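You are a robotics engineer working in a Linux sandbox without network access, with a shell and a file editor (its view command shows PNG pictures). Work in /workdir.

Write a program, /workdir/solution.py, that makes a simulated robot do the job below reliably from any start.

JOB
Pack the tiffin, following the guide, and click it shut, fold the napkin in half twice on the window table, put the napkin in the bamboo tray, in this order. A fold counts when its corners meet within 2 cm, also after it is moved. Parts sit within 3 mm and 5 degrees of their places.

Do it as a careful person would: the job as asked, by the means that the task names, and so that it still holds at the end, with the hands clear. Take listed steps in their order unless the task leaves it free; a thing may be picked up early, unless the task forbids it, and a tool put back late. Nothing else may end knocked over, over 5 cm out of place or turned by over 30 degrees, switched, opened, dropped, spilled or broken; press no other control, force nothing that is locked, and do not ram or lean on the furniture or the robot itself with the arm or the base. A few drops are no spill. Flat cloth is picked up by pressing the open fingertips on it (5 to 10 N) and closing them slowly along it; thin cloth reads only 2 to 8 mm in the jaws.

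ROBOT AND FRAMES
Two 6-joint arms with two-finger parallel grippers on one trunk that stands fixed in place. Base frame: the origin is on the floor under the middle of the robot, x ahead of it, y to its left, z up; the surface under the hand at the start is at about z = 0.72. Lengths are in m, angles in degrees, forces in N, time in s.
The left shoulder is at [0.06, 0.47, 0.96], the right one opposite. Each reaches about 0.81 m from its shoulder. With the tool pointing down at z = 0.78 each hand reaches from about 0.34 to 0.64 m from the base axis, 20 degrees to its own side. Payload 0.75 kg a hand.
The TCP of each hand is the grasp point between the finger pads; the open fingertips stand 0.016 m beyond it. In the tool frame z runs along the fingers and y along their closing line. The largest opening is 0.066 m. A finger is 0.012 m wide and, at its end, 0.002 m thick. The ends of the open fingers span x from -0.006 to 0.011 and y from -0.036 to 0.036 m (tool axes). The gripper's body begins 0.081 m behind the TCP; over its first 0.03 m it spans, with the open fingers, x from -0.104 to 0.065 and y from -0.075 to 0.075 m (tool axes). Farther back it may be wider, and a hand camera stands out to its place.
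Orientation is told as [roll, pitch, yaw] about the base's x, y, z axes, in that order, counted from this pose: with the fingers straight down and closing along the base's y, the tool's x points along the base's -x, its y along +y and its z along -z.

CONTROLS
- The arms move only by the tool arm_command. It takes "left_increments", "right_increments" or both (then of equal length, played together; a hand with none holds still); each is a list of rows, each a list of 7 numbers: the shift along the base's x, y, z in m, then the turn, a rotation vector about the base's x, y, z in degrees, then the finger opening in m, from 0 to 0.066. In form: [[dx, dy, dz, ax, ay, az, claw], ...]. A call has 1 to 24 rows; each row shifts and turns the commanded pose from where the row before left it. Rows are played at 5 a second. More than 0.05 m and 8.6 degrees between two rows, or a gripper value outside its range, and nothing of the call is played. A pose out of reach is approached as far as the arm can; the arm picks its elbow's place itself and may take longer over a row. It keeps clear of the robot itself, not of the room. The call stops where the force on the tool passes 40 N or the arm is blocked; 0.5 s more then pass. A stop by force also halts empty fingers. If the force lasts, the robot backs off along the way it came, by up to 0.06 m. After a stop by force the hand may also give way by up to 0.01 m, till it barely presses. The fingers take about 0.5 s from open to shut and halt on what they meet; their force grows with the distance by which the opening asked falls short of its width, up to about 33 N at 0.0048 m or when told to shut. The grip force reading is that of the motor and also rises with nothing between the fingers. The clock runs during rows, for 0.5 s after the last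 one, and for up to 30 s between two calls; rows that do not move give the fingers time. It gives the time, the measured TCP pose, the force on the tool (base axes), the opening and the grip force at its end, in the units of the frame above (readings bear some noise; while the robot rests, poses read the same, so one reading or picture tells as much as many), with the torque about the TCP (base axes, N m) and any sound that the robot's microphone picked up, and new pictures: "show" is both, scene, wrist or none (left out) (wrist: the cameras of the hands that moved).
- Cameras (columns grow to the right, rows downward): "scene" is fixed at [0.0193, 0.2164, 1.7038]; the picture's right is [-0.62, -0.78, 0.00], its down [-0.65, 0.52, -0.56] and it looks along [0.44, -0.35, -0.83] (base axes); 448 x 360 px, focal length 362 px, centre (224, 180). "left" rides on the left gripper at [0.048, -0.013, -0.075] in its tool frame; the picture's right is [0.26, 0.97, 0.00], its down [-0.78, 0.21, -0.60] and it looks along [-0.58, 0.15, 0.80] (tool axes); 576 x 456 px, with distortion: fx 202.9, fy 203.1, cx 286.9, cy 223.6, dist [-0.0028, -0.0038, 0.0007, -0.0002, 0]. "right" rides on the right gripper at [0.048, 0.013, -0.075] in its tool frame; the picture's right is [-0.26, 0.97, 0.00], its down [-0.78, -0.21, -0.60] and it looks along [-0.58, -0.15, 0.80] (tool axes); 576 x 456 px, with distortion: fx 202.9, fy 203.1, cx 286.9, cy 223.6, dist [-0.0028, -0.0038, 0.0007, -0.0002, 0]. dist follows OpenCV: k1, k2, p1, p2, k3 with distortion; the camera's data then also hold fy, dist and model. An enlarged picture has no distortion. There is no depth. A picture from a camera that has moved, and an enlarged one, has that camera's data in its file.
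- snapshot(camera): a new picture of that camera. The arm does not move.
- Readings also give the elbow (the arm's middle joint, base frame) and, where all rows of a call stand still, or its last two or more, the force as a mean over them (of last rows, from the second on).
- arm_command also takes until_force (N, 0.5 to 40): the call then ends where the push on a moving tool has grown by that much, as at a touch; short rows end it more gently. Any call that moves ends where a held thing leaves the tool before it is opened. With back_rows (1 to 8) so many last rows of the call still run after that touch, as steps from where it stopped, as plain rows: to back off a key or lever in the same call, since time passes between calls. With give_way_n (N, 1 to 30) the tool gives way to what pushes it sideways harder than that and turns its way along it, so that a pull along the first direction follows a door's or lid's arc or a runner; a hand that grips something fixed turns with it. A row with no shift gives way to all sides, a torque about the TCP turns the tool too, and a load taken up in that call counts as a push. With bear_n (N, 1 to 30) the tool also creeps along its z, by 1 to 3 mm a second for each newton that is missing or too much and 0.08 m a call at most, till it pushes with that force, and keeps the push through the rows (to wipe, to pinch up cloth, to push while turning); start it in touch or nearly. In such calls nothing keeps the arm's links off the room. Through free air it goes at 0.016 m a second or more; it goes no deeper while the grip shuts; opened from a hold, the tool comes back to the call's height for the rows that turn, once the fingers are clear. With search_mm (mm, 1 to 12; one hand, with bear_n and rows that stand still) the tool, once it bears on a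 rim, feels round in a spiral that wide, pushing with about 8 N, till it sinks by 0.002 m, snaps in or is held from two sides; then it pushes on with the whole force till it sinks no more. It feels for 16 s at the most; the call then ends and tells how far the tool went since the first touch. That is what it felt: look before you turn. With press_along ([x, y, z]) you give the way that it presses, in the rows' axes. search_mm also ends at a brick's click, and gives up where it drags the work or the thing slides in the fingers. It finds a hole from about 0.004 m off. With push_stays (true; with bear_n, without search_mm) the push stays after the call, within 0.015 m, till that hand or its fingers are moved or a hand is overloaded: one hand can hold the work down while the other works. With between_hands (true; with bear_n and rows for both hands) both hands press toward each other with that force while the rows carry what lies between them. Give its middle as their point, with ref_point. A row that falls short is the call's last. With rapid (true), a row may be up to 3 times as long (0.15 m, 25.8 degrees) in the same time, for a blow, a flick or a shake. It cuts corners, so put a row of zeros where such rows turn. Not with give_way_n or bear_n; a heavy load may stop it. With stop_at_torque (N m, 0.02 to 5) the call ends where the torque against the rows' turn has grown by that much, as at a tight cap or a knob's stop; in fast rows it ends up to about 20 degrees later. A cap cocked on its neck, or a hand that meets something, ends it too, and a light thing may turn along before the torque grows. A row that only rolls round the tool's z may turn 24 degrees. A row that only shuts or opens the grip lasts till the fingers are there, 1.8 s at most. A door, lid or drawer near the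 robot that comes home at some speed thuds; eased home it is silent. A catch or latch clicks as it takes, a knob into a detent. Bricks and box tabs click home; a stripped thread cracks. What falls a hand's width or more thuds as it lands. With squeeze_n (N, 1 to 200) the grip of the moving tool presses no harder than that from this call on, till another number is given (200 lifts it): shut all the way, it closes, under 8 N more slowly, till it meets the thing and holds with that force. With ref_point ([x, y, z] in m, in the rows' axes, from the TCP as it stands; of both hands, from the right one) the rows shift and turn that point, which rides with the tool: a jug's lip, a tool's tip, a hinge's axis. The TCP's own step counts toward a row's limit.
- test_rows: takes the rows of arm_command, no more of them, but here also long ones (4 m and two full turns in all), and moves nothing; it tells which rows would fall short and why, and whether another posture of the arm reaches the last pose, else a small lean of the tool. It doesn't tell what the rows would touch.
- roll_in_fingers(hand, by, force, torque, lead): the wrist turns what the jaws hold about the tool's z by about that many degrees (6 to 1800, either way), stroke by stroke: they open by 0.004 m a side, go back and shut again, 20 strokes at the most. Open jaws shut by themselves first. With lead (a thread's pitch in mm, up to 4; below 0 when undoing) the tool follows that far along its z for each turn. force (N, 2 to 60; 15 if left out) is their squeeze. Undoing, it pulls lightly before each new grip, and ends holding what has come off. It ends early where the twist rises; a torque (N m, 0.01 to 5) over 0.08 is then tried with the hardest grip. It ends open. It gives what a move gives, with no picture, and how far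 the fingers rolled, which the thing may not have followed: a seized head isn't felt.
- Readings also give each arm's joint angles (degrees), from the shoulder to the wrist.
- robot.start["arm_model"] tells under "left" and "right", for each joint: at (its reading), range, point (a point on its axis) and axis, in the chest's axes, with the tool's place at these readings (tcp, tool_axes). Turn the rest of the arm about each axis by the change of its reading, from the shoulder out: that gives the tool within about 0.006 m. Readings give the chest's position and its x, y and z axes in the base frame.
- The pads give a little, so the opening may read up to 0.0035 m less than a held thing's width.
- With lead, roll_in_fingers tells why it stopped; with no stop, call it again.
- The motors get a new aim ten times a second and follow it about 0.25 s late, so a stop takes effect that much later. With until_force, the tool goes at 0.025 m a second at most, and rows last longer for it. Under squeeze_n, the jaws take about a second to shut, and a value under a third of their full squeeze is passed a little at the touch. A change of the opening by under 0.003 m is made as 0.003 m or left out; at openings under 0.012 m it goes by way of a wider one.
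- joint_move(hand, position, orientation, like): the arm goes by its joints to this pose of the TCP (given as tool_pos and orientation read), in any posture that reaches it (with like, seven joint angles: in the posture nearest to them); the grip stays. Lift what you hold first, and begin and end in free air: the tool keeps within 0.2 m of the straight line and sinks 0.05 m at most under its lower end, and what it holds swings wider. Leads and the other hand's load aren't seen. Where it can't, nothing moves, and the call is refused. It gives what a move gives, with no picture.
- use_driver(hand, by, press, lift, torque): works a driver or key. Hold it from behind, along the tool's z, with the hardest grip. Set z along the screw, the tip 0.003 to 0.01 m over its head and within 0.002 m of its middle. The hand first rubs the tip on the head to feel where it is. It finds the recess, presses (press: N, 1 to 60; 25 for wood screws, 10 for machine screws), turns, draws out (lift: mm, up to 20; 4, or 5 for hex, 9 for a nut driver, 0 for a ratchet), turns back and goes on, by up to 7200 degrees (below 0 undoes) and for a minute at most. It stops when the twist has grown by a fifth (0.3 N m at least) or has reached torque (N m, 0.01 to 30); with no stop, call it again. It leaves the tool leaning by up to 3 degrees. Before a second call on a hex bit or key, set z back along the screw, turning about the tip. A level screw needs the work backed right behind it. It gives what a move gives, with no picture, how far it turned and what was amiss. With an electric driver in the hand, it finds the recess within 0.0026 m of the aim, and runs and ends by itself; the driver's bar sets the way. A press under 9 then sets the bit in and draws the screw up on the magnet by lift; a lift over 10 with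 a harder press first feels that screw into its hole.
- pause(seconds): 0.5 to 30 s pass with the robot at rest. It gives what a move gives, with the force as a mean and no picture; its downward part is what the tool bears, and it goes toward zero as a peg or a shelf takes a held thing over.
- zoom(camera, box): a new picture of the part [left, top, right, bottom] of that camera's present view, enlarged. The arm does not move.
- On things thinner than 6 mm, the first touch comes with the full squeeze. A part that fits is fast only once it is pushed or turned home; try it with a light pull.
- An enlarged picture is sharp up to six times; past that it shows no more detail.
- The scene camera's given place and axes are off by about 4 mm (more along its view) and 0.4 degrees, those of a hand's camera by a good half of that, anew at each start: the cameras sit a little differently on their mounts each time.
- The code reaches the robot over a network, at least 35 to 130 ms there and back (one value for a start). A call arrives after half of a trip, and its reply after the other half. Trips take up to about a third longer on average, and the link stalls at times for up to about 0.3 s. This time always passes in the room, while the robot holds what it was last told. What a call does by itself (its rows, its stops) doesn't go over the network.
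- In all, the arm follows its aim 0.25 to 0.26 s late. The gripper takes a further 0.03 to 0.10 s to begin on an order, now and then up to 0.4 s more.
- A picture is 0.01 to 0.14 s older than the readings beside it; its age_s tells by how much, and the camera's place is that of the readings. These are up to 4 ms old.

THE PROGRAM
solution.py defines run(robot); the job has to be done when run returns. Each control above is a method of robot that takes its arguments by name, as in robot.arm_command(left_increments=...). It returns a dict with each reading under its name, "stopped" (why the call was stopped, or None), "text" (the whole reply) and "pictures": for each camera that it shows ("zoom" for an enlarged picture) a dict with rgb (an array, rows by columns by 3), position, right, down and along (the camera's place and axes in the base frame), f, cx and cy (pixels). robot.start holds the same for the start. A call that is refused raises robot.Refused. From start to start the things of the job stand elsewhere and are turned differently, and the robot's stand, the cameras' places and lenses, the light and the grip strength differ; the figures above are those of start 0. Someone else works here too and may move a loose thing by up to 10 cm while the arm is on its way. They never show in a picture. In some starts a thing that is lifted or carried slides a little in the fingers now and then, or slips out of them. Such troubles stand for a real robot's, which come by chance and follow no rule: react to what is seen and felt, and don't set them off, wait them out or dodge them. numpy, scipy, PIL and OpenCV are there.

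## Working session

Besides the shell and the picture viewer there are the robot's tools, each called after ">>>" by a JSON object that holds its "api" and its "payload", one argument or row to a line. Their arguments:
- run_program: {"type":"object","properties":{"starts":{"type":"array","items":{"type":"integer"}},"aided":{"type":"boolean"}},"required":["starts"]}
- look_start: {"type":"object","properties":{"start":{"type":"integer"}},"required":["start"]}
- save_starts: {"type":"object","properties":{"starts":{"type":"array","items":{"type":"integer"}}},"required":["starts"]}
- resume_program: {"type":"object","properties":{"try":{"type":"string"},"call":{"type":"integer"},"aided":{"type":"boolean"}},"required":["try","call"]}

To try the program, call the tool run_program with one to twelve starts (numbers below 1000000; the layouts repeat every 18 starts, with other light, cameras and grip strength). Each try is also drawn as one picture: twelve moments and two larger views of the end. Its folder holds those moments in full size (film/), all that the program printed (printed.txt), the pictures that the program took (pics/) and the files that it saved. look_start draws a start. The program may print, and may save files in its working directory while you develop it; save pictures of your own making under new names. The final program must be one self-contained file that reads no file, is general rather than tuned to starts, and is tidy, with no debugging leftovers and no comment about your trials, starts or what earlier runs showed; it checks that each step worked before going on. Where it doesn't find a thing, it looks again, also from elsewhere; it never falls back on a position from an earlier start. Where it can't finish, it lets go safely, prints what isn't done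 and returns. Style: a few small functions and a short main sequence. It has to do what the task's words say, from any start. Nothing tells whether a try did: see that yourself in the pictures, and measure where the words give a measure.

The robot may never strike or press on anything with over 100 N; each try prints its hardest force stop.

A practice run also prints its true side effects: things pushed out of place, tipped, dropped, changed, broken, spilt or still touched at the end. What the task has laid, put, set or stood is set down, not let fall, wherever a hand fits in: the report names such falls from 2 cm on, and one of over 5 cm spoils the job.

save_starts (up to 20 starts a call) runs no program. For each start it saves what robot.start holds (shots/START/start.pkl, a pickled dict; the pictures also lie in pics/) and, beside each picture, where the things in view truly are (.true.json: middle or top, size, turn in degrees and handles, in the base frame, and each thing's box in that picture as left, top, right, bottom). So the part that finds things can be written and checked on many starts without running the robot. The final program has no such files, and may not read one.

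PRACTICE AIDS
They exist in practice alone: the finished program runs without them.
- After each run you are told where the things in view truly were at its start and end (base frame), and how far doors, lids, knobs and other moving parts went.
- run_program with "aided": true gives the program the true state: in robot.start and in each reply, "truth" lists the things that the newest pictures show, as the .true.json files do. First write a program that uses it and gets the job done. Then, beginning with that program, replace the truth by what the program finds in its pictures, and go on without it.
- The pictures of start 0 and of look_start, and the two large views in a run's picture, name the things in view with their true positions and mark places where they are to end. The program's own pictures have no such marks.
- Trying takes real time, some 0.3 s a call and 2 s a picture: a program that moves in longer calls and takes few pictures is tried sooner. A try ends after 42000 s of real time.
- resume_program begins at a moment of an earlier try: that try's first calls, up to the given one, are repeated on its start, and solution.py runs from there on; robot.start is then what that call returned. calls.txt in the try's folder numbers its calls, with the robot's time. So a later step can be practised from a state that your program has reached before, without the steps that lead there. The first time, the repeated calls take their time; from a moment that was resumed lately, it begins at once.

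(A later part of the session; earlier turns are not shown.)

View /workdir/runs/087_start4/m.png

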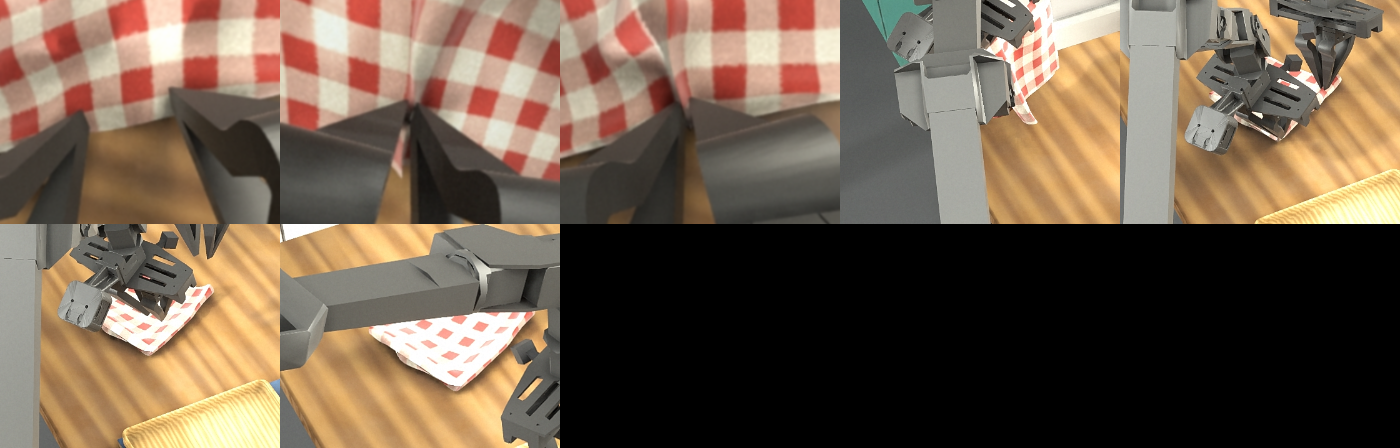

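```bash
cd /workdir; cp runs/087_start4/state.pkl data/s87_4.pkl; tail -4 runs/087_start4/calls.txt; cat src/50_things.py
```

```text
133 199.7 s arm_command
134 205.1 s arm_command
135 208.6 s arm_command
136 208.7 s zoom

# ---------------------------------------------------------------- things

def ring(radius, z=0.0, count=72):
    angles = np.linspace(0, 2 * np.pi, count, endpoint=False)
    return np.c_[radius * np.cos(angles), radius * np.sin(angles), np.full(count, z)]


TIN_RADIUS, LADDOO_RADIUS, TRAY_HALF = 0.056, 0.0185, 0.095
FLOOR, NESTING = 0.003, 0.005                  # a tin's floor over its foot; how deep it sits in the one below
ROTI = np.vstack([ring(0.0125, end, 36)[:, [2, 0, 1]] * [1, 1, 0.82] for end in (-0.033, 0.033)])
LADDOO = np.vstack([ring(LADDOO_RADIUS * np.cos(a), LADDOO_RADIUS * np.sin(a), 40) for a in np.linspace(-1.1, 1.5, 20)])
TRAY = ring(0.01, 0, 30) + np.sign(ring(0.01, 0, 30).round(9)) * (TRAY_HALF - 0.01)
WALL, SPOT = ring(TIN_RADIUS, -0.018), ring(0.005, 0, 6)

# body: points whose hull is the outline; height: of their origin over the foot; top: over the origin;
# core and radius: the plan, as half the sides of a rectangle and a margin round it;
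# skin: points that show its colour; hue: red less green, and green less blue, as shares of the light.
Shape = namedtuple("Shape", "count body height top core radius skin hue")
SHAPES = {
    "tray": Shape(1, TRAY, 0.020, 0, (0.085, 0.085), 0.01, ring(0.05, -0.016, 12), (0.06, 0.12)),
    "yellow tin": Shape(1, ring(TIN_RADIUS), 0.046, 0, (0, 0), TIN_RADIUS, WALL, (0.11, 0.18)),
    "red tin": Shape(1, ring(TIN_RADIUS), 0.046, 0, (0, 0), TIN_RADIUS, WALL, (0.34, 0)),
    "green tin": Shape(1, ring(TIN_RADIUS), 0.052, 0, (0, 0), TIN_RADIUS, WALL, (-0.21, 0.1)),
    "lid": Shape(1, ring(TIN_RADIUS), 0.009, 0.022, (0, 0), TIN_RADIUS, ring(0.035, 0.002, 12), (0.01, 0.01)),
    "roti": Shape(3, ROTI, 0.010, 0.010, (0.029, 0.008), 0.004, SPOT, (0.04, 0.085)),
    "laddoo": Shape(4, LADDOO, 0.0168, 0.014, (0, 0), LADDOO_RADIUS, SPOT, (0.12, 0.19)),
}
RESTING = np.array([0.02, 0.02, 0.0007, 0.002, 0.002, 0.5])      # how far a first guess may be off


class Thing:
    def __init__(self, kind, pos, yaw=0.0):
        self.kind, self.pos, self.rot = kind, np.array(pos, float), turn(yaw * UP)
        self.shape, self.body, self.support = SHAPES[kind], SHAPES[kind].body, 0.0
        self.small, self.tries = self.shape.count > 1, 0

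    @property
    def yaw(self):
        return bearing(self.rot[:, 0])

    def distance(self, points):
        """How far points lie outside it, or outside the column below it."""
        local = (points - self.pos) @ turn(self.yaw * UP)
        beside = np.linalg.norm(np.maximum(np.abs(local[..., :2]) - self.shape.core, 0), axis=-1) - self.shape.radius
        above = local[..., 2] - self.shape.top
        return np.where((beside > 0) & (above > 0), np.hypot(beside, above), np.maximum(beside, above))

    def points(self):
        return self.pos + self.body @ self.rot.T

    def outline(self, view, count=60):
        """Points spread evenly along its outline in a view: in its own axes, as pixels, their normals."""
        pixels = view.project(self.points())
        hull = cv2.convexHull(np.float32(pixels), returnPoints=False)[:, 0]
        hull = np.r_[hull, hull[0]]
        length = np.r_[0, np.cumsum(np.linalg.norm(np.diff(pixels[hull], axis=0), axis=1))]
        marks = (np.arange(count) + 0.5) / count * length[-1]
        own = np.transpose([np.interp(marks, length, axis) for axis in self.body[hull].T])
        pixels = view.project(self.pos + own @ self.rot.T)
        return own, pixels, normals(pixels, view.project(self.pos))

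    def marks(self, view, reach):
        """Its outline's points with a clear edge in reach; and how many are in sight at all."""
        own, pixels, outward = self.outline(view)
        seen = sample(view.free, pixels) > 0.5
        found, clear = find_edges(view.layers, pixels, outward, reach, 0.12)
        clear &= seen & (sample(view.free, found) > 0.5)
        return own[clear], found[clear], outward[clear], seen.sum()

    def fit(self, views, spread=RESTING, axes=np.eye(3), reach=0.006):
        """Move it onto the edges in these views; support tells what share of its outline they bear out."""
        pos, rot, x = self.pos, self.rot, np.zeros(6)

        def misses(x):
            self.pos, self.rot = pos + axes @ x[:3], turn(axes @ x[3:]) @ rot
            return np.concatenate([((view.project(self.pos + own @ self.rot.T) - found) * outward).sum(1)
                                   for view, (own, found, outward, _) in zip(views, marks)])

        def misfit(x):
            miss = misses(x)
            return np.r_[miss / np.sqrt(1 + (miss / softness) ** 2), 0.7 * x / spread]

        scales = [view.f / np.linalg.norm(view.pos - pos) for view in views]
        for share in (1, 0.6, 0.3, 0.15, 0.15):
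            marks = [self.marks(view, max(2.5, share * reach * scale)) for view, scale in zip(views, scales)]
            softness = max(0.8, share * reach * np.mean(scales) / 2)
            x = least_squares(misfit, x, x_scale=spread, max_nfev=8).x
        borne = np.abs(misses(x)) < max(1.0, 0.0008 * np.mean(scales))
        self.support = borne.sum() / max(25, sum(mark[3] for mark in marks))
        if self.small and borne.any():                               # one straight edge alone proves nothing
            self.support *= 1 - (unit(np.vstack([mark[0] for mark in marks])[borne] / self.body.max(0)).mean(0)[:2] ** 2).sum()
        return self

    def stain(self, views):
        """How far its colour in these views is from that of its kind."""
        colours, skin = [], self.pos + self.shape.skin
        for view in views:
            pixels, seen = view.project(skin), True
            if self.shape.skin is WALL:
                seen = (unit(view.pos - skin) * unit(WALL * [1, 1, 0])).sum(1) > 0.3
            colours.append(sample(view.rgb, pixels)[seen & (sample(view.free, pixels) > 0.5)])
        colours = np.vstack(colours)
        hues = -np.diff(colours) / (colours.sum(1, keepdims=True) + 20)
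        return np.linalg.norm(np.median(hues, 0) - self.shape.hue) if len(hues) > 4 else 0.08


def edge_field(views, plan, levels):
    """The edges that views show on a plan, as complex numbers: their strength, and twice their bearing."""
    total, weights = 0, 0.1
    for view in views:
        layers, seen = plan.lay(view, view.layers, levels)
        slope = (np.gradient(layers, axis=0) + 1j * np.gradient(layers, axis=1))
        steep = (view.pos[2] - levels) ** 2 / ((view.pos[2] - levels) ** 2 + ((plan.xy - view.pos[:2]) ** 2).sum(2))
        weight = cv2.erode(seen, disc(2)) * steep ** 2
        total, weights = total + weight * (slope ** 2).sum(2) / ((np.abs(slope) ** 2).sum(2) + 0.04 ** 2), weights + weight
    return total / weights


def candidates(kind, views, plan, floor, most):
    """Things of a kind at the places and turns where the views' edges suit its plan best."""
    shape, scores = SHAPES[kind], []
    field = edge_field(views, plan, floor + shape.height)
    yaws = np.radians({"roti": np.arange(0, 180, 10), "tray": np.arange(-45, 45, 3)}.get(kind, [0]))
    for yaw in yaws:
        local = plan.stencil(np.hypot(*shape.core) + shape.radius + 0.004, yaw)
        along, across = (np.sign(axis) * np.maximum(np.abs(axis) - half, 0) for axis, half in zip(local, shape.core))
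        band = np.abs(np.hypot(along, across) - shape.radius) < 0.0017
        twice = 2 * (np.arctan2(across, along) + yaw)
        scores.append(mean_under(field.real, band * np.cos(twice)) + mean_under(field.imag, band * np.sin(twice)))
    score, turns = np.max(scores, 0), np.argmax(scores, 0)
    peaks = np.argwhere((score == cv2.dilate(score, disc(5))) & (score > 0.15))
    peaks = sorted(map(tuple, peaks), key=lambda peak: -score[peak])[:most]
    return [Thing(kind, at(plan.xy[peak], floor[peak] + shape.height), yaws[turns[peak]]) for peak in peaks]


class Bench:
    """The board and the things on and round it, as last seen; of the stack, only its top and what lies in that."""
    HOLLOW = ("tray", "red tin", "green tin")

    def __init__(self, arm, board):
        self.arm, self.board, self.things, self.hold = arm, board, [], None

    def all(self, kind):
        return [thing for thing in self.things if thing.kind == kind]

    def contents(self, tin):
        return [thing for thing in self.things if thing.small and not tin.small and gap(thing.pos, tin.pos) < 0.05]

    def floor(self, xy, small=False):
        """The height on which a thing would stand at these points; a small one may lie in the tray or a tin."""
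        local = (xy - self.board[:2]) @ turn(self.board[2] * UP)[:2, :2]
        level = np.where((np.abs(local) < BOARD_HALF).all(-1), BOARD_Z, TABLE_Z)
        for thing in self.things:
            if small and thing.kind in self.HOLLOW:
                inside = thing.distance(np.concatenate([xy, 0 * xy[..., :1]], -1)) < -0.012
                level = np.maximum(level, inside * (thing.pos[2] - thing.shape.height + FLOOR))
        return level

    def overlap(self, thing, other):
        if thing.small and other.kind in self.HOLLOW:
            return False
        return other.distance(at(thing.pos, 0)) < min(thing.shape.radius + thing.shape.core[1], TIN_RADIUS) - 0.008

    def search(self, kind, views, centre, half, others, level=None):
        """The things of a kind that these views show near a point, apart from the others; the surest first."""
        plan, shape, found, kept = Plan(centre[:2], half, 0.002), SHAPES[kind], [], []
        floor = self.floor(plan.xy, shape.count > 1) if level is None else np.full(plan.xy.shape[:2], level)
        for thing in candidates(kind, views, plan, floor, 6 + 6 * shape.count):
            if thing.stain(views) < 0.13:
                near = [view for view in views if gap(view.pos, thing.pos) < 1.7 * (view.pos[2] - thing.pos[2])]
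                found.append((thing.fit(near or views).support - 3 * max(0, thing.stain(views) - 0.04), thing))
        DEBUG("search", kind, found)
        for merit, thing in sorted(found, key=lambda entry: -entry[0]):
            if merit > (0.45 if thing.small else 0.2) and not any(self.overlap(thing, other) for other in others + kept):
                kept.append(thing)
        return kept

    def seek(self, thing, views, half):
        """The likeliest sighting of a thing near where it was, or None."""
        others = [other for other in self.things if gap(other.pos, thing.pos) > (0 if thing.small else 0.05)]
        foot = thing.pos[2] - thing.shape.height
        found = self.search(thing.kind, views, thing.pos, half, others, foot if foot > BOARD_Z + 0.02 and not thing.small else None)
        return found[0] if found else None

    def update(self, thing, sighting):
        for food in self.contents(thing):
            food.pos = food.pos + at(sighting.pos - thing.pos, 0)
        thing.pos, thing.rot, thing.support = sighting.pos, turn(sighting.yaw * UP), sighting.support

    def confirm(self, thing, view):
        """Find a thing again in a close view, where it was or near there; tell whether it is seen."""
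        guesses = [thing.pos]
        if thing.small and thing.pos[2] < BOARD_Z + 0.03:
            levels = set(self.floor(thing.pos[:2] + ring(0.02, 0, 8)[:, :2], True))
            guesses = [view.ground(view.project(thing.pos), level + thing.shape.height) for level in levels]
        sightings = [Thing(thing.kind, pos, thing.yaw).fit([view], reach=reach) for pos in guesses for reach in (0.003, 0.008)]
        if max(sighting.support for sighting in sightings) < 0.65:
            sightings += [other for other in [self.seek(thing, [view], 0.14)] if other and other.support > 0.7]
        best = max(sightings, key=lambda sighting: sighting.support)
        DEBUG("confirm", thing, best)
        wedged = thing.kind == "roti" and thing.pos[2] > BOARD_Z + 0.03 and best.stain([view]) < 0.045   # its sides hardly show
        seen = best.support > (0.12 if wedged else 0.35)
        if seen:
            self.update(thing, best)
        return seen
```

```bash
cd /workdir && cat src/60_tiffin.py; cat t22.py
```

```text
# ---------------------------------------------------------------- handling

# wall: how far from its middle a thing is pinched; level: the fingertips' height over its origin;
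# widths: what the jaws read on it; squeeze: the force to hold it with; lean: the best lean of the hand;
# play: how far it may sit from where it was taken, in tool axes (three shifts and three turns).
Grip = namedtuple("Grip", "wall level openings widths squeeze lean play")
TIN_GRIP = Grip(0.055, -0.024, (0.024, 0.014), (0.001, 0.008), 200, 0, (0.01, 0.01, 0.002, 0.02, 0.02, 0.02))
GRIPS = {
    "red tin": TIN_GRIP, "green tin": TIN_GRIP,
    "lid": Grip(0, 0.009, (0.045,), (0.014, 0.030), 200, 0, (0.01, 0.001, 0.002, 0.01, 0.03, 0.01)),
    "roti": Grip(0, -0.001, (0.038, 0.030), (0.014, 0.027), 8, 0, (0.01, 0.001, 0.0003, 0.002, 0.005, 0.01)),
    "laddoo": Grip(0, -0.002, (0.054, 0.043), (0.028, 0.040), 8, 0.26, (0.01, 0.0005, 0.002, 0.01, 0.01, 0.01)),
}


def hand_points(opening):
    """Points on the fingers, the gripper's body and the cameras in tool axes, and the room that each needs."""
    fingers = [(0.004 + x * (0.006 + 0.3 * up), side * (opening / 2 + y * (0.002 + 0.3 * up)), 0.016 - up)
               for up in np.arange(0, 0.08, 0.006) for x in (-1, 0, 1) for y in (0, 1) for side in (-1, 1)]
    body = [(x, y, z) for x in np.linspace(-0.104, 0.065, 9) for y in np.linspace(-0.075, 0.075, 7) for z in (-0.081, -0.11)]
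    body += [(x, y, z) for x, z in ((0.065, -0.07), (0.035, -0.06), (-0.16, -0.13)) for y in (-0.02, 0.01, 0.04)]
    return np.array(fingers + body), np.r_[np.zeros(len(fingers)), np.full(len(body), 0.005)]


def room(bench, thing, pose, opening):
    """The least gap between the hand at a pose and all but this thing."""
    points, needs = hand_points(opening)
    points = pose[0] + points @ pose[1].T
    gaps = [other.distance(points) for other in bench.things if other is not thing and gap(other.pos, pose[0]) < 0.3]
    local, own = [(p - at(bench.board, TABLE_Z)) @ turn(bench.board[2] * UP) for p in (points, thing.pos)]
    foot = max(0.195, own[0] + 0.03)                                  # the guide leans back behind the board
    gaps += [0.87 * (foot + 0.55 * local[:, 2] - local[:, 0]), local[:, 2]]
    return (np.min(gaps, 0) - needs).min()


def away(rot):
    """The way by which a hand comes and goes: along its fingers, but steeper if they lean far."""
    return unit(UP - rot[2, 1] * rot[:, 1] - rot[:, 2])


def feasible(bench, thing, pose, opening):
    """Whether the hand can come to a pose, touching nothing but with the very fingertips."""
    way = [(pose[0] + back * away(pose[1]), pose[1]) for back in (0, 0.02, 0.05, 0.09)]
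    return (all(room(bench, thing, step, opening) > least for step, least in zip(way, (-0.004, 0, 0, 0)))
            and all(bench.arm.posture(*step, 0.02) is not None for step in way))


def inner_pose(food, point, yaw, tin):
    """The hand's orientation at a point in a tin: it leans clear of the wall."""
    outward, share = bearing(point - tin.pos), min(1.0, gap(point, tin.pos) / 0.022)
    if food.kind == "roti":
        return hand_pose(wrap(yaw, np.pi), 0.07 * share, outward)
    return hand_pose(outward, GRIPS[food.kind].lean * share, outward)


def plan_grasp(bench, thing, goal=None):
    """The best pose and opening to take a thing, or None; with a goal, such that it can be set down level there."""
    arm, grip, plans = bench.arm, GRIPS[thing.kind], []
    for tin in bench.things:
        if tin.kind.endswith("tin") and thing in bench.contents(tin):
            return *tip_pose(thing.pos + grip.level * UP, inner_pose(thing, thing.pos, thing.yaw, tin)), grip.openings[-1]
    yaws = thing.yaw + np.arange(0, 2 * np.pi, np.pi if thing.kind == "roti" else np.pi / 10)
    leans = np.arange(0, 0.25 if goal is not None and thing.kind == "roti" else 0.95, 0.1)
    for yaw, wall, lean in product(yaws, {grip.wall, -grip.wall}, leans):
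        tip = thing.pos + wall * heading(yaw + np.pi / 2) + grip.level * UP
        for side in (0,) if not lean else np.arange(4) * np.pi / 2 if thing.small and lean < 0.45 else (0, np.pi):
            pose, tilt = tip_pose(tip, hand_pose(yaw, lean, yaw + side)), gap(lean * heading(side), (grip.lean, 0))
            twist = abs(wrap(yaw - bearing(tip - arm.shoulder))) + 0.5 * abs(wrap(yaw - bearing(-arm.rot[:, 0])))
            plans += [(min(room(bench, thing, pose, opening), 0.006) + 0.15 * opening - 0.012 * tilt - 0.0006 * twist, pose, opening)
                      for opening in grip.openings]
    for _, (pos, rot), opening in sorted(plans, key=lambda plan: -plan[0]):
        arrives = goal is None or thing.small or arm.posture(pos + goal - thing.pos + 0.03 * UP, rot, 0.06) is not None
        if arrives and feasible(bench, thing, (pos, rot), opening):
            return pos, rot, opening
    return None


def travel(bench, pos, rot):
    """Go up, across above everything, and down to a pose."""
    arm, height = bench.arm, max(thing.pos[2] + thing.shape.top for thing in bench.things) + 0.055
    if gap(arm.pos, pos) > 0.04 or np.linalg.norm(turn_between(arm.rot, rot)) > 0.3:
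        if arm.tip[2] < height - 0.015:
            arm.move(*arm.reaching(at(arm.tip, height), arm.rot))
        arm.move(*arm.reaching(at(pos + rot @ TIP, max(height, (pos + rot @ TIP)[2])), rot))
    arm.move(pos, rot, within=0.002)


def look_down(bench, point, height, turned=0.0):
    """A view from the hand's camera, set right above a point."""
    arm, yaw = bench.arm, bearing(point - bench.arm.shoulder) + turned
    spot = arm.shoulder + limited(at(point + 0.005 * heading(yaw) - arm.shoulder, 0), 0.62)
    arm.opening = OPEN
    travel(bench, *arm.reaching(at(spot, height), hand_pose(yaw)))
    return look(arm)


def recover(bench, thing):
    """Look for a thing from above: round where it was, and then all over the board."""
    height = max(other.pos[2] + other.shape.top for other in bench.things) + 0.1
    views = [look_down(bench, thing.pos, height, turned) for turned in (0, 1.2)]
    sighting = bench.seek(thing, views, 0.2)
    if not sighting:
        sighting = bench.seek(thing, views + survey_board(bench.arm, bench.board), 0.5)
    if not sighting:
        raise Trouble(f"the {thing.kind} is not to be found")
    bench.update(thing, sighting)


def inspect(bench, tin, *foods):
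    """Look straight down on a tin, and see where it and these things in it are."""
    view = look_down(bench, tin.pos, tin.pos[2] + 0.055)
    for thing in (tin, *foods):
        if not bench.confirm(thing, view):
            recover(bench, thing)
    DEBUG("inspect", (tin, *foods))


class Hold:
    """A thing in the fingers, and where it sits in them."""

    def __init__(self, arm, thing):
        self.arm, self.thing, self.grip = arm, thing, GRIPS[thing.kind]
        self.pos, self.rot = (thing.pos - arm.pos) @ arm.rot, arm.rot.T @ thing.rot
        self.pos[1], self.upright = np.sign(self.pos[1]) * self.grip.wall, arm.rot

    def firm(self):
        return self.grip.widths[0] < self.arm.width < self.grip.widths[1]

    def check(self):
        if not self.firm():
            raise Mishap(f"the {self.thing.kind} is not in the fingers")

    def measure(self):
        """Look where it sits now; give the view, with the thing blotted out."""
        self.check()
        view = look(self.arm)
        seen = Thing(self.thing.kind, view.from_tool(self.pos))
        seen.rot = view.tool @ self.rot
        if seen.fit([view], np.array(self.grip.play), view.tool).support > 0.2:
            self.pos = (seen.pos - view.tcp) @ view.tool
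        DEBUG("held", self, seen)
        view.hide(np.vstack([seen.points(), seen.points() - (not seen.small) * seen.shape.height * UP]), 4)
        return view

    def pose(self, goal, rot):
        """The hand's pose, turned so, that brings the thing's foot to where it stands at goal."""
        return goal - rot @ self.pos + limited(self.thing.shape.height * at(rot @ self.rot @ UP, 0), 0.003), rot


def take(bench, thing, pos, rot, opening):
    """Go to a thing, see that it is still there, and lift it; tell whether it was."""
    arm, grip = bench.arm, GRIPS[thing.kind]
    arm.opening = opening
    for rise in (0.05, 0.0):
        planned, yaw = thing.pos, thing.yaw
        travel(bench, pos + (rise + thing.shape.top - grip.level + 0.012) * away(rot), rot)
        if not bench.confirm(thing, look(arm)):
            recover(bench, thing)
            return False
        spin = (thing.kind == "roti") * wrap(thing.yaw - yaw, np.pi)
        if gap(thing.pos, planned) > 0.008 or abs(spin) > 0.15:
            return False
        pos, rot = thing.pos + turn(spin * UP) @ (pos - planned), turn(spin * UP) @ rot
    arm.move(pos + 0.012 * away(rot), rot, step=0.012, within=0.0015)
    arm.move(pos, rot, step=0.006, within=0.0012)
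    arm.grip(0.0, squeeze_n=grip.squeeze)
    bench.hold = Hold(arm, thing)
    DEBUG("gripped", bench.hold, pos)
    arm.move(pos + 0.04 * away(rot), rot, step=0.012)
    bench.hold.check()
    return True


def set_down(bench, goal, rot, clear, opening, drop=-0.002, shake=0.0):
    """Lower the held thing from so far above its goal, shake it into its seat, open the fingers and draw them out."""
    arm, hold = bench.arm, bench.hold
    pos, rot = hold.pose(goal, rot)
    arm.move(pos + clear * UP, rot, step=0.012, within=0.001)
    arm.move(pos + max(drop, 0.003) * UP, rot, step=0.005, within=0.0008)
    if drop < 0.003:
        arm.move(pos + drop * UP, rot, step=0.003)
    if shake:
        arm.follow([(pos + drop * UP + shift, rot) for shift in [*ring(shake, 0, 10), shake * heading(0), 0, 0]])
    hold.check()
    DEBUG("down", hold, pos)
    bench.hold, hold.thing.pos, hold.thing.rot = None, goal, turn(bearing(rot @ hold.rot[:, 0]) * UP)
    arm.grip(opening, 3)
    DEBUG("open", hold, pos)
    arm.follow([(pos + drop * UP + rise * away(rot), rot) for rise in (0.003, 0.006, 0.01, 0.015, 0.022, 0.032, 0.045, 0.06)])


def free_spots(bench, thing):
    """Places on the board in easy reach: first the near ones with room all round."""
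    xs, ys = (np.linspace(-half, half, int(half / 0.01)) for half in BOARD_HALF - thing.shape.radius - 0.03)
    grid = on_board(bench.board, np.array([(x, y, BOARD_Z) for x in xs for y in ys]))
    spots = np.array([spot for spot in grid if 0.33 < gap(spot, bench.arm.shoulder) < (0.61 if thing.small else 0.53)])
    others = [other for other in bench.things if other is not thing and other not in bench.contents(thing)]
    roomy = np.minimum(np.min([other.distance(spots) for other in others], 0), thing.shape.radius + 0.07)
    return spots[np.argsort(0.05 * np.linalg.norm(spots - thing.pos, axis=1) - roomy)], others


def put_aside(bench):
    """Set the held thing down on a free part of the board, so that it stands level."""
    hold, shoulder = bench.hold, bench.arm.shoulder
    for spot in free_spots(bench, hold.thing)[0]:
        goal = spot + hold.thing.shape.height * UP
        rot = turn(hold.thing.small * wrap(bearing(goal - shoulder) - bearing(hold.thing.pos - shoulder)) * UP) @ hold.upright
        rot = hand_pose(bearing(goal - shoulder)) if hold.thing.kind == "laddoo" else rot
        if feasible(bench, hold.thing, hold.pose(goal, rot), hold.grip.openings[0]):
            travel(bench, *hold.pose(goal + 0.03 * UP, rot))
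            return set_down(bench, goal, rot, 0.012, hold.grip.openings[0])
    raise Trouble(f"there is no room to put down the {hold.thing.kind}")


def drag_stack(bench, tin, thing):
    """Pinch the top tin's rim and draw the stack away from a thing."""
    arm, (spots, others) = bench.arm, free_spots(bench, tin)
    for spot in spots:
        way = at(tin.pos, BOARD_Z) + np.linspace(0.1, 1, 10)[:, None] * at(spot - tin.pos, 0)
        if gap(spot, tin.pos) < 0.14 and gap(spot, thing.pos) > gap(tin.pos, thing.pos) + 0.03 and min(other.distance(way).min() for other in others) > TIN_RADIUS:
            break
    else:
        raise Trouble("there is no room to move the tiffin to")
    shift, arm.opening = at(spot - tin.pos, 0), 0.024
    pos, rot = tip_pose(tin.pos + 0.055 * unit(shift) - 0.012 * UP, hand_pose(wrap(bearing(shift) + np.pi / 2, np.pi)))
    travel(bench, pos + 0.025 * UP, rot)
    arm.move(pos, rot, step=0.008, within=0.002)
    arm.grip(0.0, squeeze_n=200)
    arm.move(pos + shift, rot, step=0.005)
    arm.grip(0.024, 2)
    arm.move(arm.pos + 0.05 * UP, step=0.01)
    bench.update(tin, Thing(tin.kind, tin.pos + shift))
    inspect(bench, tin)


def fetch(bench, thing, goal, stack):
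    """Get a thing into the fingers; where it is hard to get at, look again, and move it or the stack."""
    sure = False
    for _ in range(8):
        if bench.hold:
            return bench.hold
        if plan := plan_grasp(bench, thing, goal):
            take(bench, thing, *plan)
        elif not sure:
            recover(bench, thing)
        elif plan := plan_grasp(bench, thing):
            if take(bench, thing, *plan):
                put_aside(bench)
        elif stack.kind != "yellow tin" and gap(stack.pos, thing.pos) < 0.25:
            drag_stack(bench, stack, thing)
        else:
            break
        sure = not plan
    raise Mishap(f"the {thing.kind} cannot be taken")


def regain(bench):
    """After a mishap: go up, and if the held thing has got away, look for it."""
    arm, hold = bench.arm, bench.hold
    arm.grip(arm.opening, 2)
    below = arm.pos + arm.rot @ hold.pos if hold else None
    arm.move(*arm.reaching(arm.tip - 0.04 * arm.rot[:, 2], arm.rot))
    if hold and not hold.firm():
        bench.hold, thing = None, hold.thing
        thing.pos = at(below, BOARD_Z + thing.shape.height)
        recover(bench, thing)


def persist(step, bench, thing, *place):
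    """Repeat a step till it is seen to have worked."""
    for _ in range(6):
        try:
            if step(bench, thing, *place):
                return
        except Mishap as mishap:
            print(f"{thing.kind}: {mishap}; trying again")
            regain(bench)
    raise Trouble(f"the {thing.kind} is not in its place")


# ---------------------------------------------------------------- the tiffin

# Per piece: its place in the tin, in the board's axes, and how high over its middle the fingertips have to stay.
ROTI_SLOTS = [(0, 0.024, -0.005), (0, -0.024, -0.005), (0, 0, 0.01)]
LADDOO_SLOTS = [(0.0195 * x, 0.0195 * y, 0.001) for x, y in ((1, -1), (-1, 1), (1, 1), (-1, -1))]


def seat(tier, base):
    """Where a tin or the lid sits on the tin below it."""
    return base.pos + (tier.shape.height - NESTING) * UP


def press_home(bench, tier):
    """Press on the middle of a tin's floor, or on the lid's knob; tell whether it is heard to catch."""
    arm, outward = bench.arm, unit(at(tier.pos - bench.arm.shoulder, 0))
    level = tier.pos[2] + (tier.shape.top if tier.kind == "lid" else FLOOR - tier.shape.height)
    down = -UP - 0.25 * outward                 # the soft arm would slide outward under a push straight down
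    arm.opening = 0.008
    pos, rot = arm.reaching(at(tier.pos, level), hand_pose(bearing(outward)))
    travel(bench, pos + 0.006 * UP, rot)
    for force in (8, 16, 23, 30):
        reply = play({arm: [[0] * 6 + [arm.opening]] * 7}, bear_n=force, press_along=list(unit(down)))
        DEBUG("press", force, pos)
        if "heard: snap" in reply["text"]:
            break
    for _ in range(6):
        if arm.pos[2] < pos[2] + 0.02:
            play({arm: [[*(-0.008 * down), 0, 0, 0, arm.opening]] * 4})
    return "heard: snap" in reply["text"]


def stack(bench, tier, base):
    """Set a tin or the lid on the top tin and press it home."""
    hold = fetch(bench, tier, seat(tier, base), base)
    rot = hand_pose(bearing(base.pos - bench.arm.shoulder))
    aside = rot @ ([0.02, -0.14, 0.06] if hold.pos[1] >= 0 else [0, 0.12, 0.06])     # from here the base is in sight
    travel(bench, *bench.arm.reaching(hold.pose(seat(tier, base) - aside, rot)[0] + rot @ TIP, rot))
    if not bench.confirm(base, hold.measure()):
        put_aside(bench)
        recover(bench, base)
        return False
    bench.arm.move(*hold.pose(seat(tier, base) + 0.035 * UP, hold.upright))
    hold.measure()
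    set_down(bench, seat(tier, base), hold.upright, 0.012, hold.grip.openings[-1], shake=0.003)
    inspect(bench, tier)
    if gap(tier.pos, base.pos) > 0.006 or not press_home(bench, tier):
        return False
    bench.things = [thing for thing in bench.things if thing is tier or gap(thing.pos, tier.pos) > 0.05]
    return True


def pack(bench, food, tin, slot):
    """Lay a roti or a laddoo at its place in a tin."""
    offset, yaw = turn(bench.board[2] * UP) @ at(slot, food.shape.height + FLOOR - tin.shape.height), bench.board[2]
    hold = fetch(bench, food, tin.pos + offset, tin)
    rot, planned = inner_pose(food, tin.pos + offset, yaw, tin), tin.pos
    travel(bench, *hold.pose(tin.pos + 0.055 * UP, rot))
    if not bench.confirm(tin, hold.measure()):
        put_aside(bench)
        recover(bench, tin)
    if not bench.hold or gap(tin.pos, planned) > 0.008:
        return False
    drop = np.clip(slot[2] + TIP[2] - hold.pos[2], 0, 0.015)
    set_down(bench, tin.pos + offset, rot, food.shape.height + food.shape.top, hold.grip.openings[-1], drop)
    inspect(bench, tin, food)
    food.tries += 1
    return gap(food.pos, tin.pos + offset) < (0.003 if food.tries < 3 and any(slot[:2]) else 0.012)


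def next_food(bench, kind, tin):
    """The nearest loose piece that is easy to take."""
    loose = sorted(set(bench.all(kind)) - set(bench.contents(tin)), key=lambda food: gap(food.pos, bench.arm.shoulder))
    return next((food for food in loose if plan_grasp(bench, food, tin.pos)), loose[0])


def pack_tiffin(bench):
    """Follow the guide: the red tin, three rotis, the green tin, four laddoos, the lid."""
    (yellow,), (red,), (green,), (lid,) = map(bench.all, ("yellow tin", "red tin", "green tin", "lid"))
    inspect(bench, yellow)
    for tin, base, kind, slots in ((red, yellow, "roti", ROTI_SLOTS), (green, red, "laddoo", LADDOO_SLOTS)):
        persist(stack, bench, tin, base)
        for slot in slots:
            persist(pack, bench, next_food(bench, kind, tin), tin, slot)
    persist(stack, bench, lid, green)
def run(robot):
    d=Dev(robot); tif_hooks(d,True)
    try:
        d.L.move(P(.3,.3,.95)); B=stock(d); pack_tiffin(B); d.R.move(P(.3,-.45,.98),hand_pose(0))
        if not DRY: d.scene(P(.52,-.46,.8),.12); print('END',report(d))
    except Trouble as e: print('TROUBLE',e)
    finally: d.save()
```

```bash
cd /workdir && python3 - <<'E'
s=open('src/70_napkin.py').read()
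a=s.index('def put_napkin')
s=s[:a]+'''def put_napkin(arm, box, tray):
    """Pinch the folded napkin at its last crease and draw it over the rim into the tray."""
    arm.opening, ahead = KEEL[0], box.angle + np.pi / 2
    pose = arm.reaching(box.middle + (box.sides[1] / 2 - KEEL[2]) * box.axes[1], hand_pose(ahead), ahead + np.pi)
    press_on(hover({arm: pose}, box))
    DEBUG("see", "press")
    if KEEL[1]:
        stroke({arm: np.arange(arm.opening - 0.004, KEEL[1] - 0.001, -0.004)})
        lift_off([arm], 0.004)
        arm.grip(0.0, 2)
    else:
        pinch_layer([arm])
    DEBUG("see", "keel")
    DEBUG("shut", [arm], [])
    inward = wrap(tray.yaw, np.pi / 2) - np.pi / 2
    entry = tray.pos - 0.125 * heading(inward)
    way = [(at(arm.tip + 0.01 * heading(ahead), TABLE_Z + 0.02), 0)]
    way += [(at(tray.pos + along * heading(inward), z), wrap(inward - ahead))
            for along, z in ((-0.115, 0.765), (-0.075, 0.767), (0.02, 0.758), (0.048, 0.742))]
    settle(carry({arm: (np.zeros(3), pose[1])}, ahead + np.pi, way, 0.01), 0.003)
    DEBUG("down", inward)
    play({arm: [[0] * 6 + [width] for width in (*[0] * 4, *np.linspace(0.01, KEEL[0], 6))]}, **dict(PRESS, bear_n=5))
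    arm.opening = KEEL[0]
    lift_off([arm], 0.016)
    arm.move(arm.pos + 0.1 * UP)
    DEBUG("left", inward)
'''
s=s.replace("JAM = 0.004","JAM, KEEL = 0.004, (0.04, 0, 0.015)")
open('src/70_napkin.py','w').write(s)
E
cat > t39.py <<'E'
VAR=[(.046,.03,.015),(.04,0,.015),(.066,.026,.02)]
def run(robot):
    k=int(open('/workdir/k.txt').read()); DRY or open('/workdir/k.txt','w').write(str(k+1)); V=VAR[k%len(VAR)]; print(V,end=' ')
    d=Dev(robot,'/workdir/data/s87_4.pkl'); L,R=d.L,d.R; napkin_hooks(d); d.stage=3; globals().update(KEEL=V,JAM=.02)
    if DRY: L.move(P(.33,.3,.96),hand_pose(.5)); d.boxes=[Box(P(.385,.05,.72),np.array([.13,.13]),D(-149),turn(D(-149)*UP).T[:2])]
    box,_=survey(R,SECOND_END-.06*heading(SECOND_WAY),FIRST_WAY); put_napkin(R,box,d.thing(d.true('bamboo tray')[0]))
    R.move(P(.3,-.5,.98),hand_pose(-1)); DRY or d.pic('end',P(.36,-.26,.73),.12)
    d.save()
E
echo 0 > k.txt; cat t_common.py t_naph.py t39.py > t.py; ./build.sh t.py; DRY=1 V=1 python3 dry.py 4 2>&1 | tail -4
```

```text
(0.046, 0.03, 0.015) shut l [326,298,944] q[ 33  -5 115  -1  69  59] z[ 0. -0. -1.] r [406,2,734] q[ 50  61  51  11  67 102] z[-0.11  0.16 -0.98]
down l [326,298,944] q[ 33  -5 115  -1  69  59] z[ 0. -0. -1.] r [366,-308,743] q[ 21  23 126  22  29  89] z[ 0.    0.2  -0.98]
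dry ok 43.999999999999986 21
```

>>> {"api": "resume_program", "payload": {
  "try": "087_start4",
  "call": 136,
  "aided": true
}}

```text
start 4: the program ran to its end; ended at 266 s after 38 calls; force stops 0; side effects: none; picture: runs/088_start4/film.png
truly, at the start (base frame, m): yellow rice tin middle [0.528, -0.429, 0.752], turned -90.0 degrees; roti roll middle [0.309, -0.409, 0.739], turned 97.0 degrees; roti roll middle [0.431, -0.532, 0.739], turned -172.0 degrees; roti roll middle [0.412, -0.43, 0.739], turned 0.0 degrees; laddoo sweet middle [0.498, -0.219, 0.747], turned -90.0 degrees; laddoo sweet middle [0.498, -0.294, 0.747], turned -90.0 degrees; laddoo sweet middle [0.593, -0.217, 0.747], turned 163.0 degrees; laddoo sweet middle [0.593, -0.297, 0.747], turned -177.0 degrees; red tiffin tin middle [0.333, -0.567, 0.752], turned -90.0 degrees; green tiffin tin middle [0.419, -0.693, 0.755], turned -90.0 degrees; tiffin lid middle [0.518, -0.579, 0.744], turned -90.0 degrees; napkin middle [0.361, 0.124, 0.72], its own corners [[0.215, 0.247, 0.721], [0.236, -0.013, 0.721], [0.498, 0.005, 0.721], [0.477, 0.264, 0.722]], 100% lying open; window table top [0.605, -0.45, 0.72], turned -90.0 degrees; tray top [0.364, -0.257, 0.733], turned -90.0 degrees; bamboo tray middle [0.364, -0.257, 0.739], turned -90.0 degrees; blue board middle [0.433, -0.455, 0.724], turned -90.0 degrees
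truly, at the end (base frame, m): yellow rice tin middle [0.528, -0.429, 0.752], turned -90.0 degrees; roti roll middle [0.309, -0.409, 0.739], turned 97.0 degrees; roti roll middle [0.431, -0.532, 0.739], turned -172.0 degrees; roti roll middle [0.412, -0.43, 0.739], turned 0.0 degrees; laddoo sweet middle [0.498, -0.294, 0.747], turned -90.0 degrees; laddoo sweet middle [0.593, -0.217, 0.747], turned 163.0 degrees; laddoo sweet middle [0.593, -0.297, 0.747], turned -177.0 degrees; red tiffin tin middle [0.333, -0.567, 0.752], turned -90.0 degrees; green tiffin tin middle [0.419, -0.693, 0.755], turned -90.0 degrees; tiffin lid middle [0.518, -0.579, 0.744], turned -90.0 degrees; napkin middle [0.356, -0.265, 0.736], its own corners [[0.413, -0.195, 0.736], [0.406, -0.198, 0.734], [0.416, -0.207, 0.734], [0.426, -0.205, 0.736]], 29% lying open; window table top [0.605, -0.45, 0.72], turned -90.0 degrees; blue board middle [0.433, -0.455, 0.724], turned -90.0 degrees; bamboo tray middle [0.364, -0.281, 0.739], turned -88.0 degrees
(0.046, 0.03, 0.015) box [396,52] [136,136] -150 hov [[-6,0]] keel [0,2,2,-4] w 3.3 down [[-1,4,6,-10],[0,-10,-2,11]] left [[-6,3,6,-4],[1,-9,-2,11]] MAX3 21 t=263
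```

View /workdir/runs/088_start4/m.png

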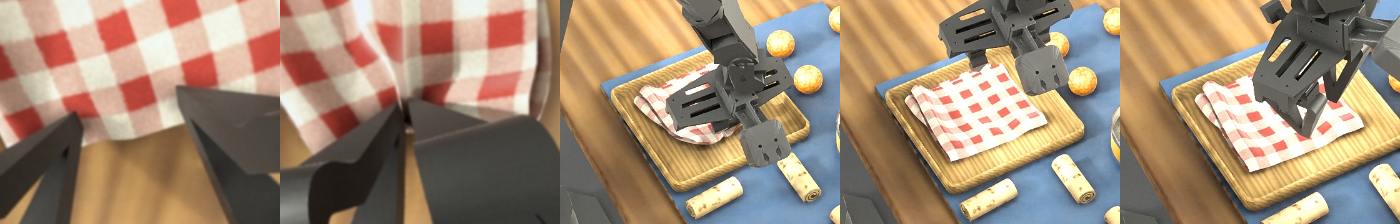

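```bash
cd /workdir; python3 - <<'E'
s=open('t_naph.py').read()
s=s.replace("box,_=survey(R,P(.37,.02,TABLE_Z)); put_napkin(R,box,tray)","box,_=survey(R,SECOND_END-.06*heading(SECOND_WAY),FIRST_WAY); put_napkin(R,box,d.thing(d.true('bamboo tray')[0]))")
s=s.replace("bx(P(.37,.025,.72),(.13,.13),0.)","bx(P(.39,.05,.72),(.13,.13),FIRST_WAY)")
s=s.replace("""            if a[0]=='press': d.c0=c; return
""","""            if a[0]=='press': d.c0=c
            if a[0] in('press','ruck','rise','left'): return
""").replace("a[0] in('ruck','rise') or add","a[0] in('ruck','rise','press') or add")
s=s.replace("""        if tag=='hover': return p('hov',m([v[:2] for v in a[0].values()]))""","""        if tag=='hover': return np.linalg.norm(list(a[0].values()))>.008 and p('hov',m([v[:2] for v in a[0].values()]))""")
s=s.replace("""        if d.stage==1: p(tag""","""        if tag=='down': return
        if d.stage==1: p(tag""")
open('t_naph.py','w').write(s)
s=open('src/70_napkin.py').read()
s=s.replace("def pinch_layer(arms):","def pinch_layer(arms, thickness=0.004):").replace("arm.width > JAM]","arm.width > thickness]").replace("JAM, KEEL = 0.004, (0.04, 0, 0.015)","KEEL = (0.046, 0.03, 0.018)")
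s=s.replace("        pinch_layer([right])","        pinch_layer([right], 0.006)").replace("        pinch_layer([arm])","        pinch_layer([arm], 0.02)")
s=s.replace("FIRST_PATH = ((-0.15, 0.145), (-0.13, 0.105), (-0.1, 0.082), (-0.04, 0.028), (0, 0.014))","FIRST_PATH = ((-0.19, 0.145), (-0.17, 0.105), (-0.13, 0.072), (-0.025, 0.06), (0, 0.014))")
open('src/70_napkin.py','w').write(s)
E
cat > t16.py <<'E'
VAR=[(.046,.03,.018),(.04,0,.018),(.066,.026,.02)]
def run(robot):
    k=int(open('/workdir/k.txt').read() or 0); DRY or open('/workdir/k.txt','w').write(str(k+1)); V=VAR[k%len(VAR)]; print(V,end=' '); globals().update(KEEL=V)
    d=Dev(robot); L,R=d.L,d.R; hook(d)
    try:
        L.move(P(.3,.3,.95)); d.calib(); b=d.board.copy(); calibL(d); napkin_steps(d,(1,2,3))
    except Trouble as e:
        print("TROUBLE",e)
        if DRY: print(np.degrees(R.q),R.pos,np.degrees(L.q),L.pos); raise
    finally: d.save()
E
echo 0 > k.txt; cat t_common.py t_naph.py t16.py > t.py; ./build.sh t.py; DRY=1 V=1 AT=.4,.07 YAW=0 python3 dry.py 4 2>&1 | tail -12;  DRY=1 AT=.42,.09 YAW=0.3 python3 dry.py 4 2>&1 | tail -1; DRY=1 AT=.39,.07 YAW=-0.3 python3 dry.py 4 2>&1 | tail -1
```

```text
(0.046, 0.03, 0.018) calib 548 0.19
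calibL 849 0.14
ph [0, 0] shut l [396,174,732] q[ 37  29 114  16  30 -69] z[ 0.   -0.21 -0.98] r [395,-35,730] q[ 51  50  74  10  48 -47] z[-0.    0.21 -0.98]
hang l [457,196,866] q[ 32  17 103   6  48 -35] z[ 0.1  -0.18 -0.98] r [562,14,866] q[ 44  56  42   7  50 -84] z[ 0.35  0.44 -0.83]
down l [292,101,735] q[ 57  25 121   0  21  -7] z[ 0.1  -0.18 -0.98] r [397,-81,735] q[ 46  47  79  15  52 -84] z[-0.1   0.18 -0.98]
shut l [429,66,736] q[41 53 64 15 68 63] z[-0.24 -0.13 -0.96] r [349,10,733] q[  63   49   77  -13   41 -139] z[ 0.23  0.14 -0.96]
shut l [429,66,736] q[41 53 64 15 68 63] z[-0.24 -0.13 -0.96] r [349,10,733] q[  63   49   77  -13   41 -139] z[ 0.23  0.14 -0.96]
hang l [350,206,867] q[ 34  13 112  14  62  54] z[-0.23 -0.13 -0.96] r [268,147,863] q[  73   53   42    0   65 -136] z[ 0.11  0.32 -0.94]
down l [450,33,735] q[41 59 52 16 69 63] z[-0.19 -0.2  -0.96] r [370,-23,735] q[  59   46   83  -12   38 -143] z[ 0.23  0.14 -0.96]
shut l [330,299,952] q[ 31 -11 124  -1  66  57] z[ 0. -0. -1.] r [409,5,735] q[ 49  61  51  17  64 101] z[-0.15  0.23 -0.96]
down l [330,299,952] q[ 31 -11 124  -1  66  57] z[ 0. -0. -1.] r [363,-333,743] q[ 15  23 129  34  28  73] z[ 0.    0.28 -0.96]
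dry ok 183.80000000000007 78
ph [0, 0] dry ok 185.2000000000001 79
ph [0, 0] dry ok 185.4000000000001 79
```

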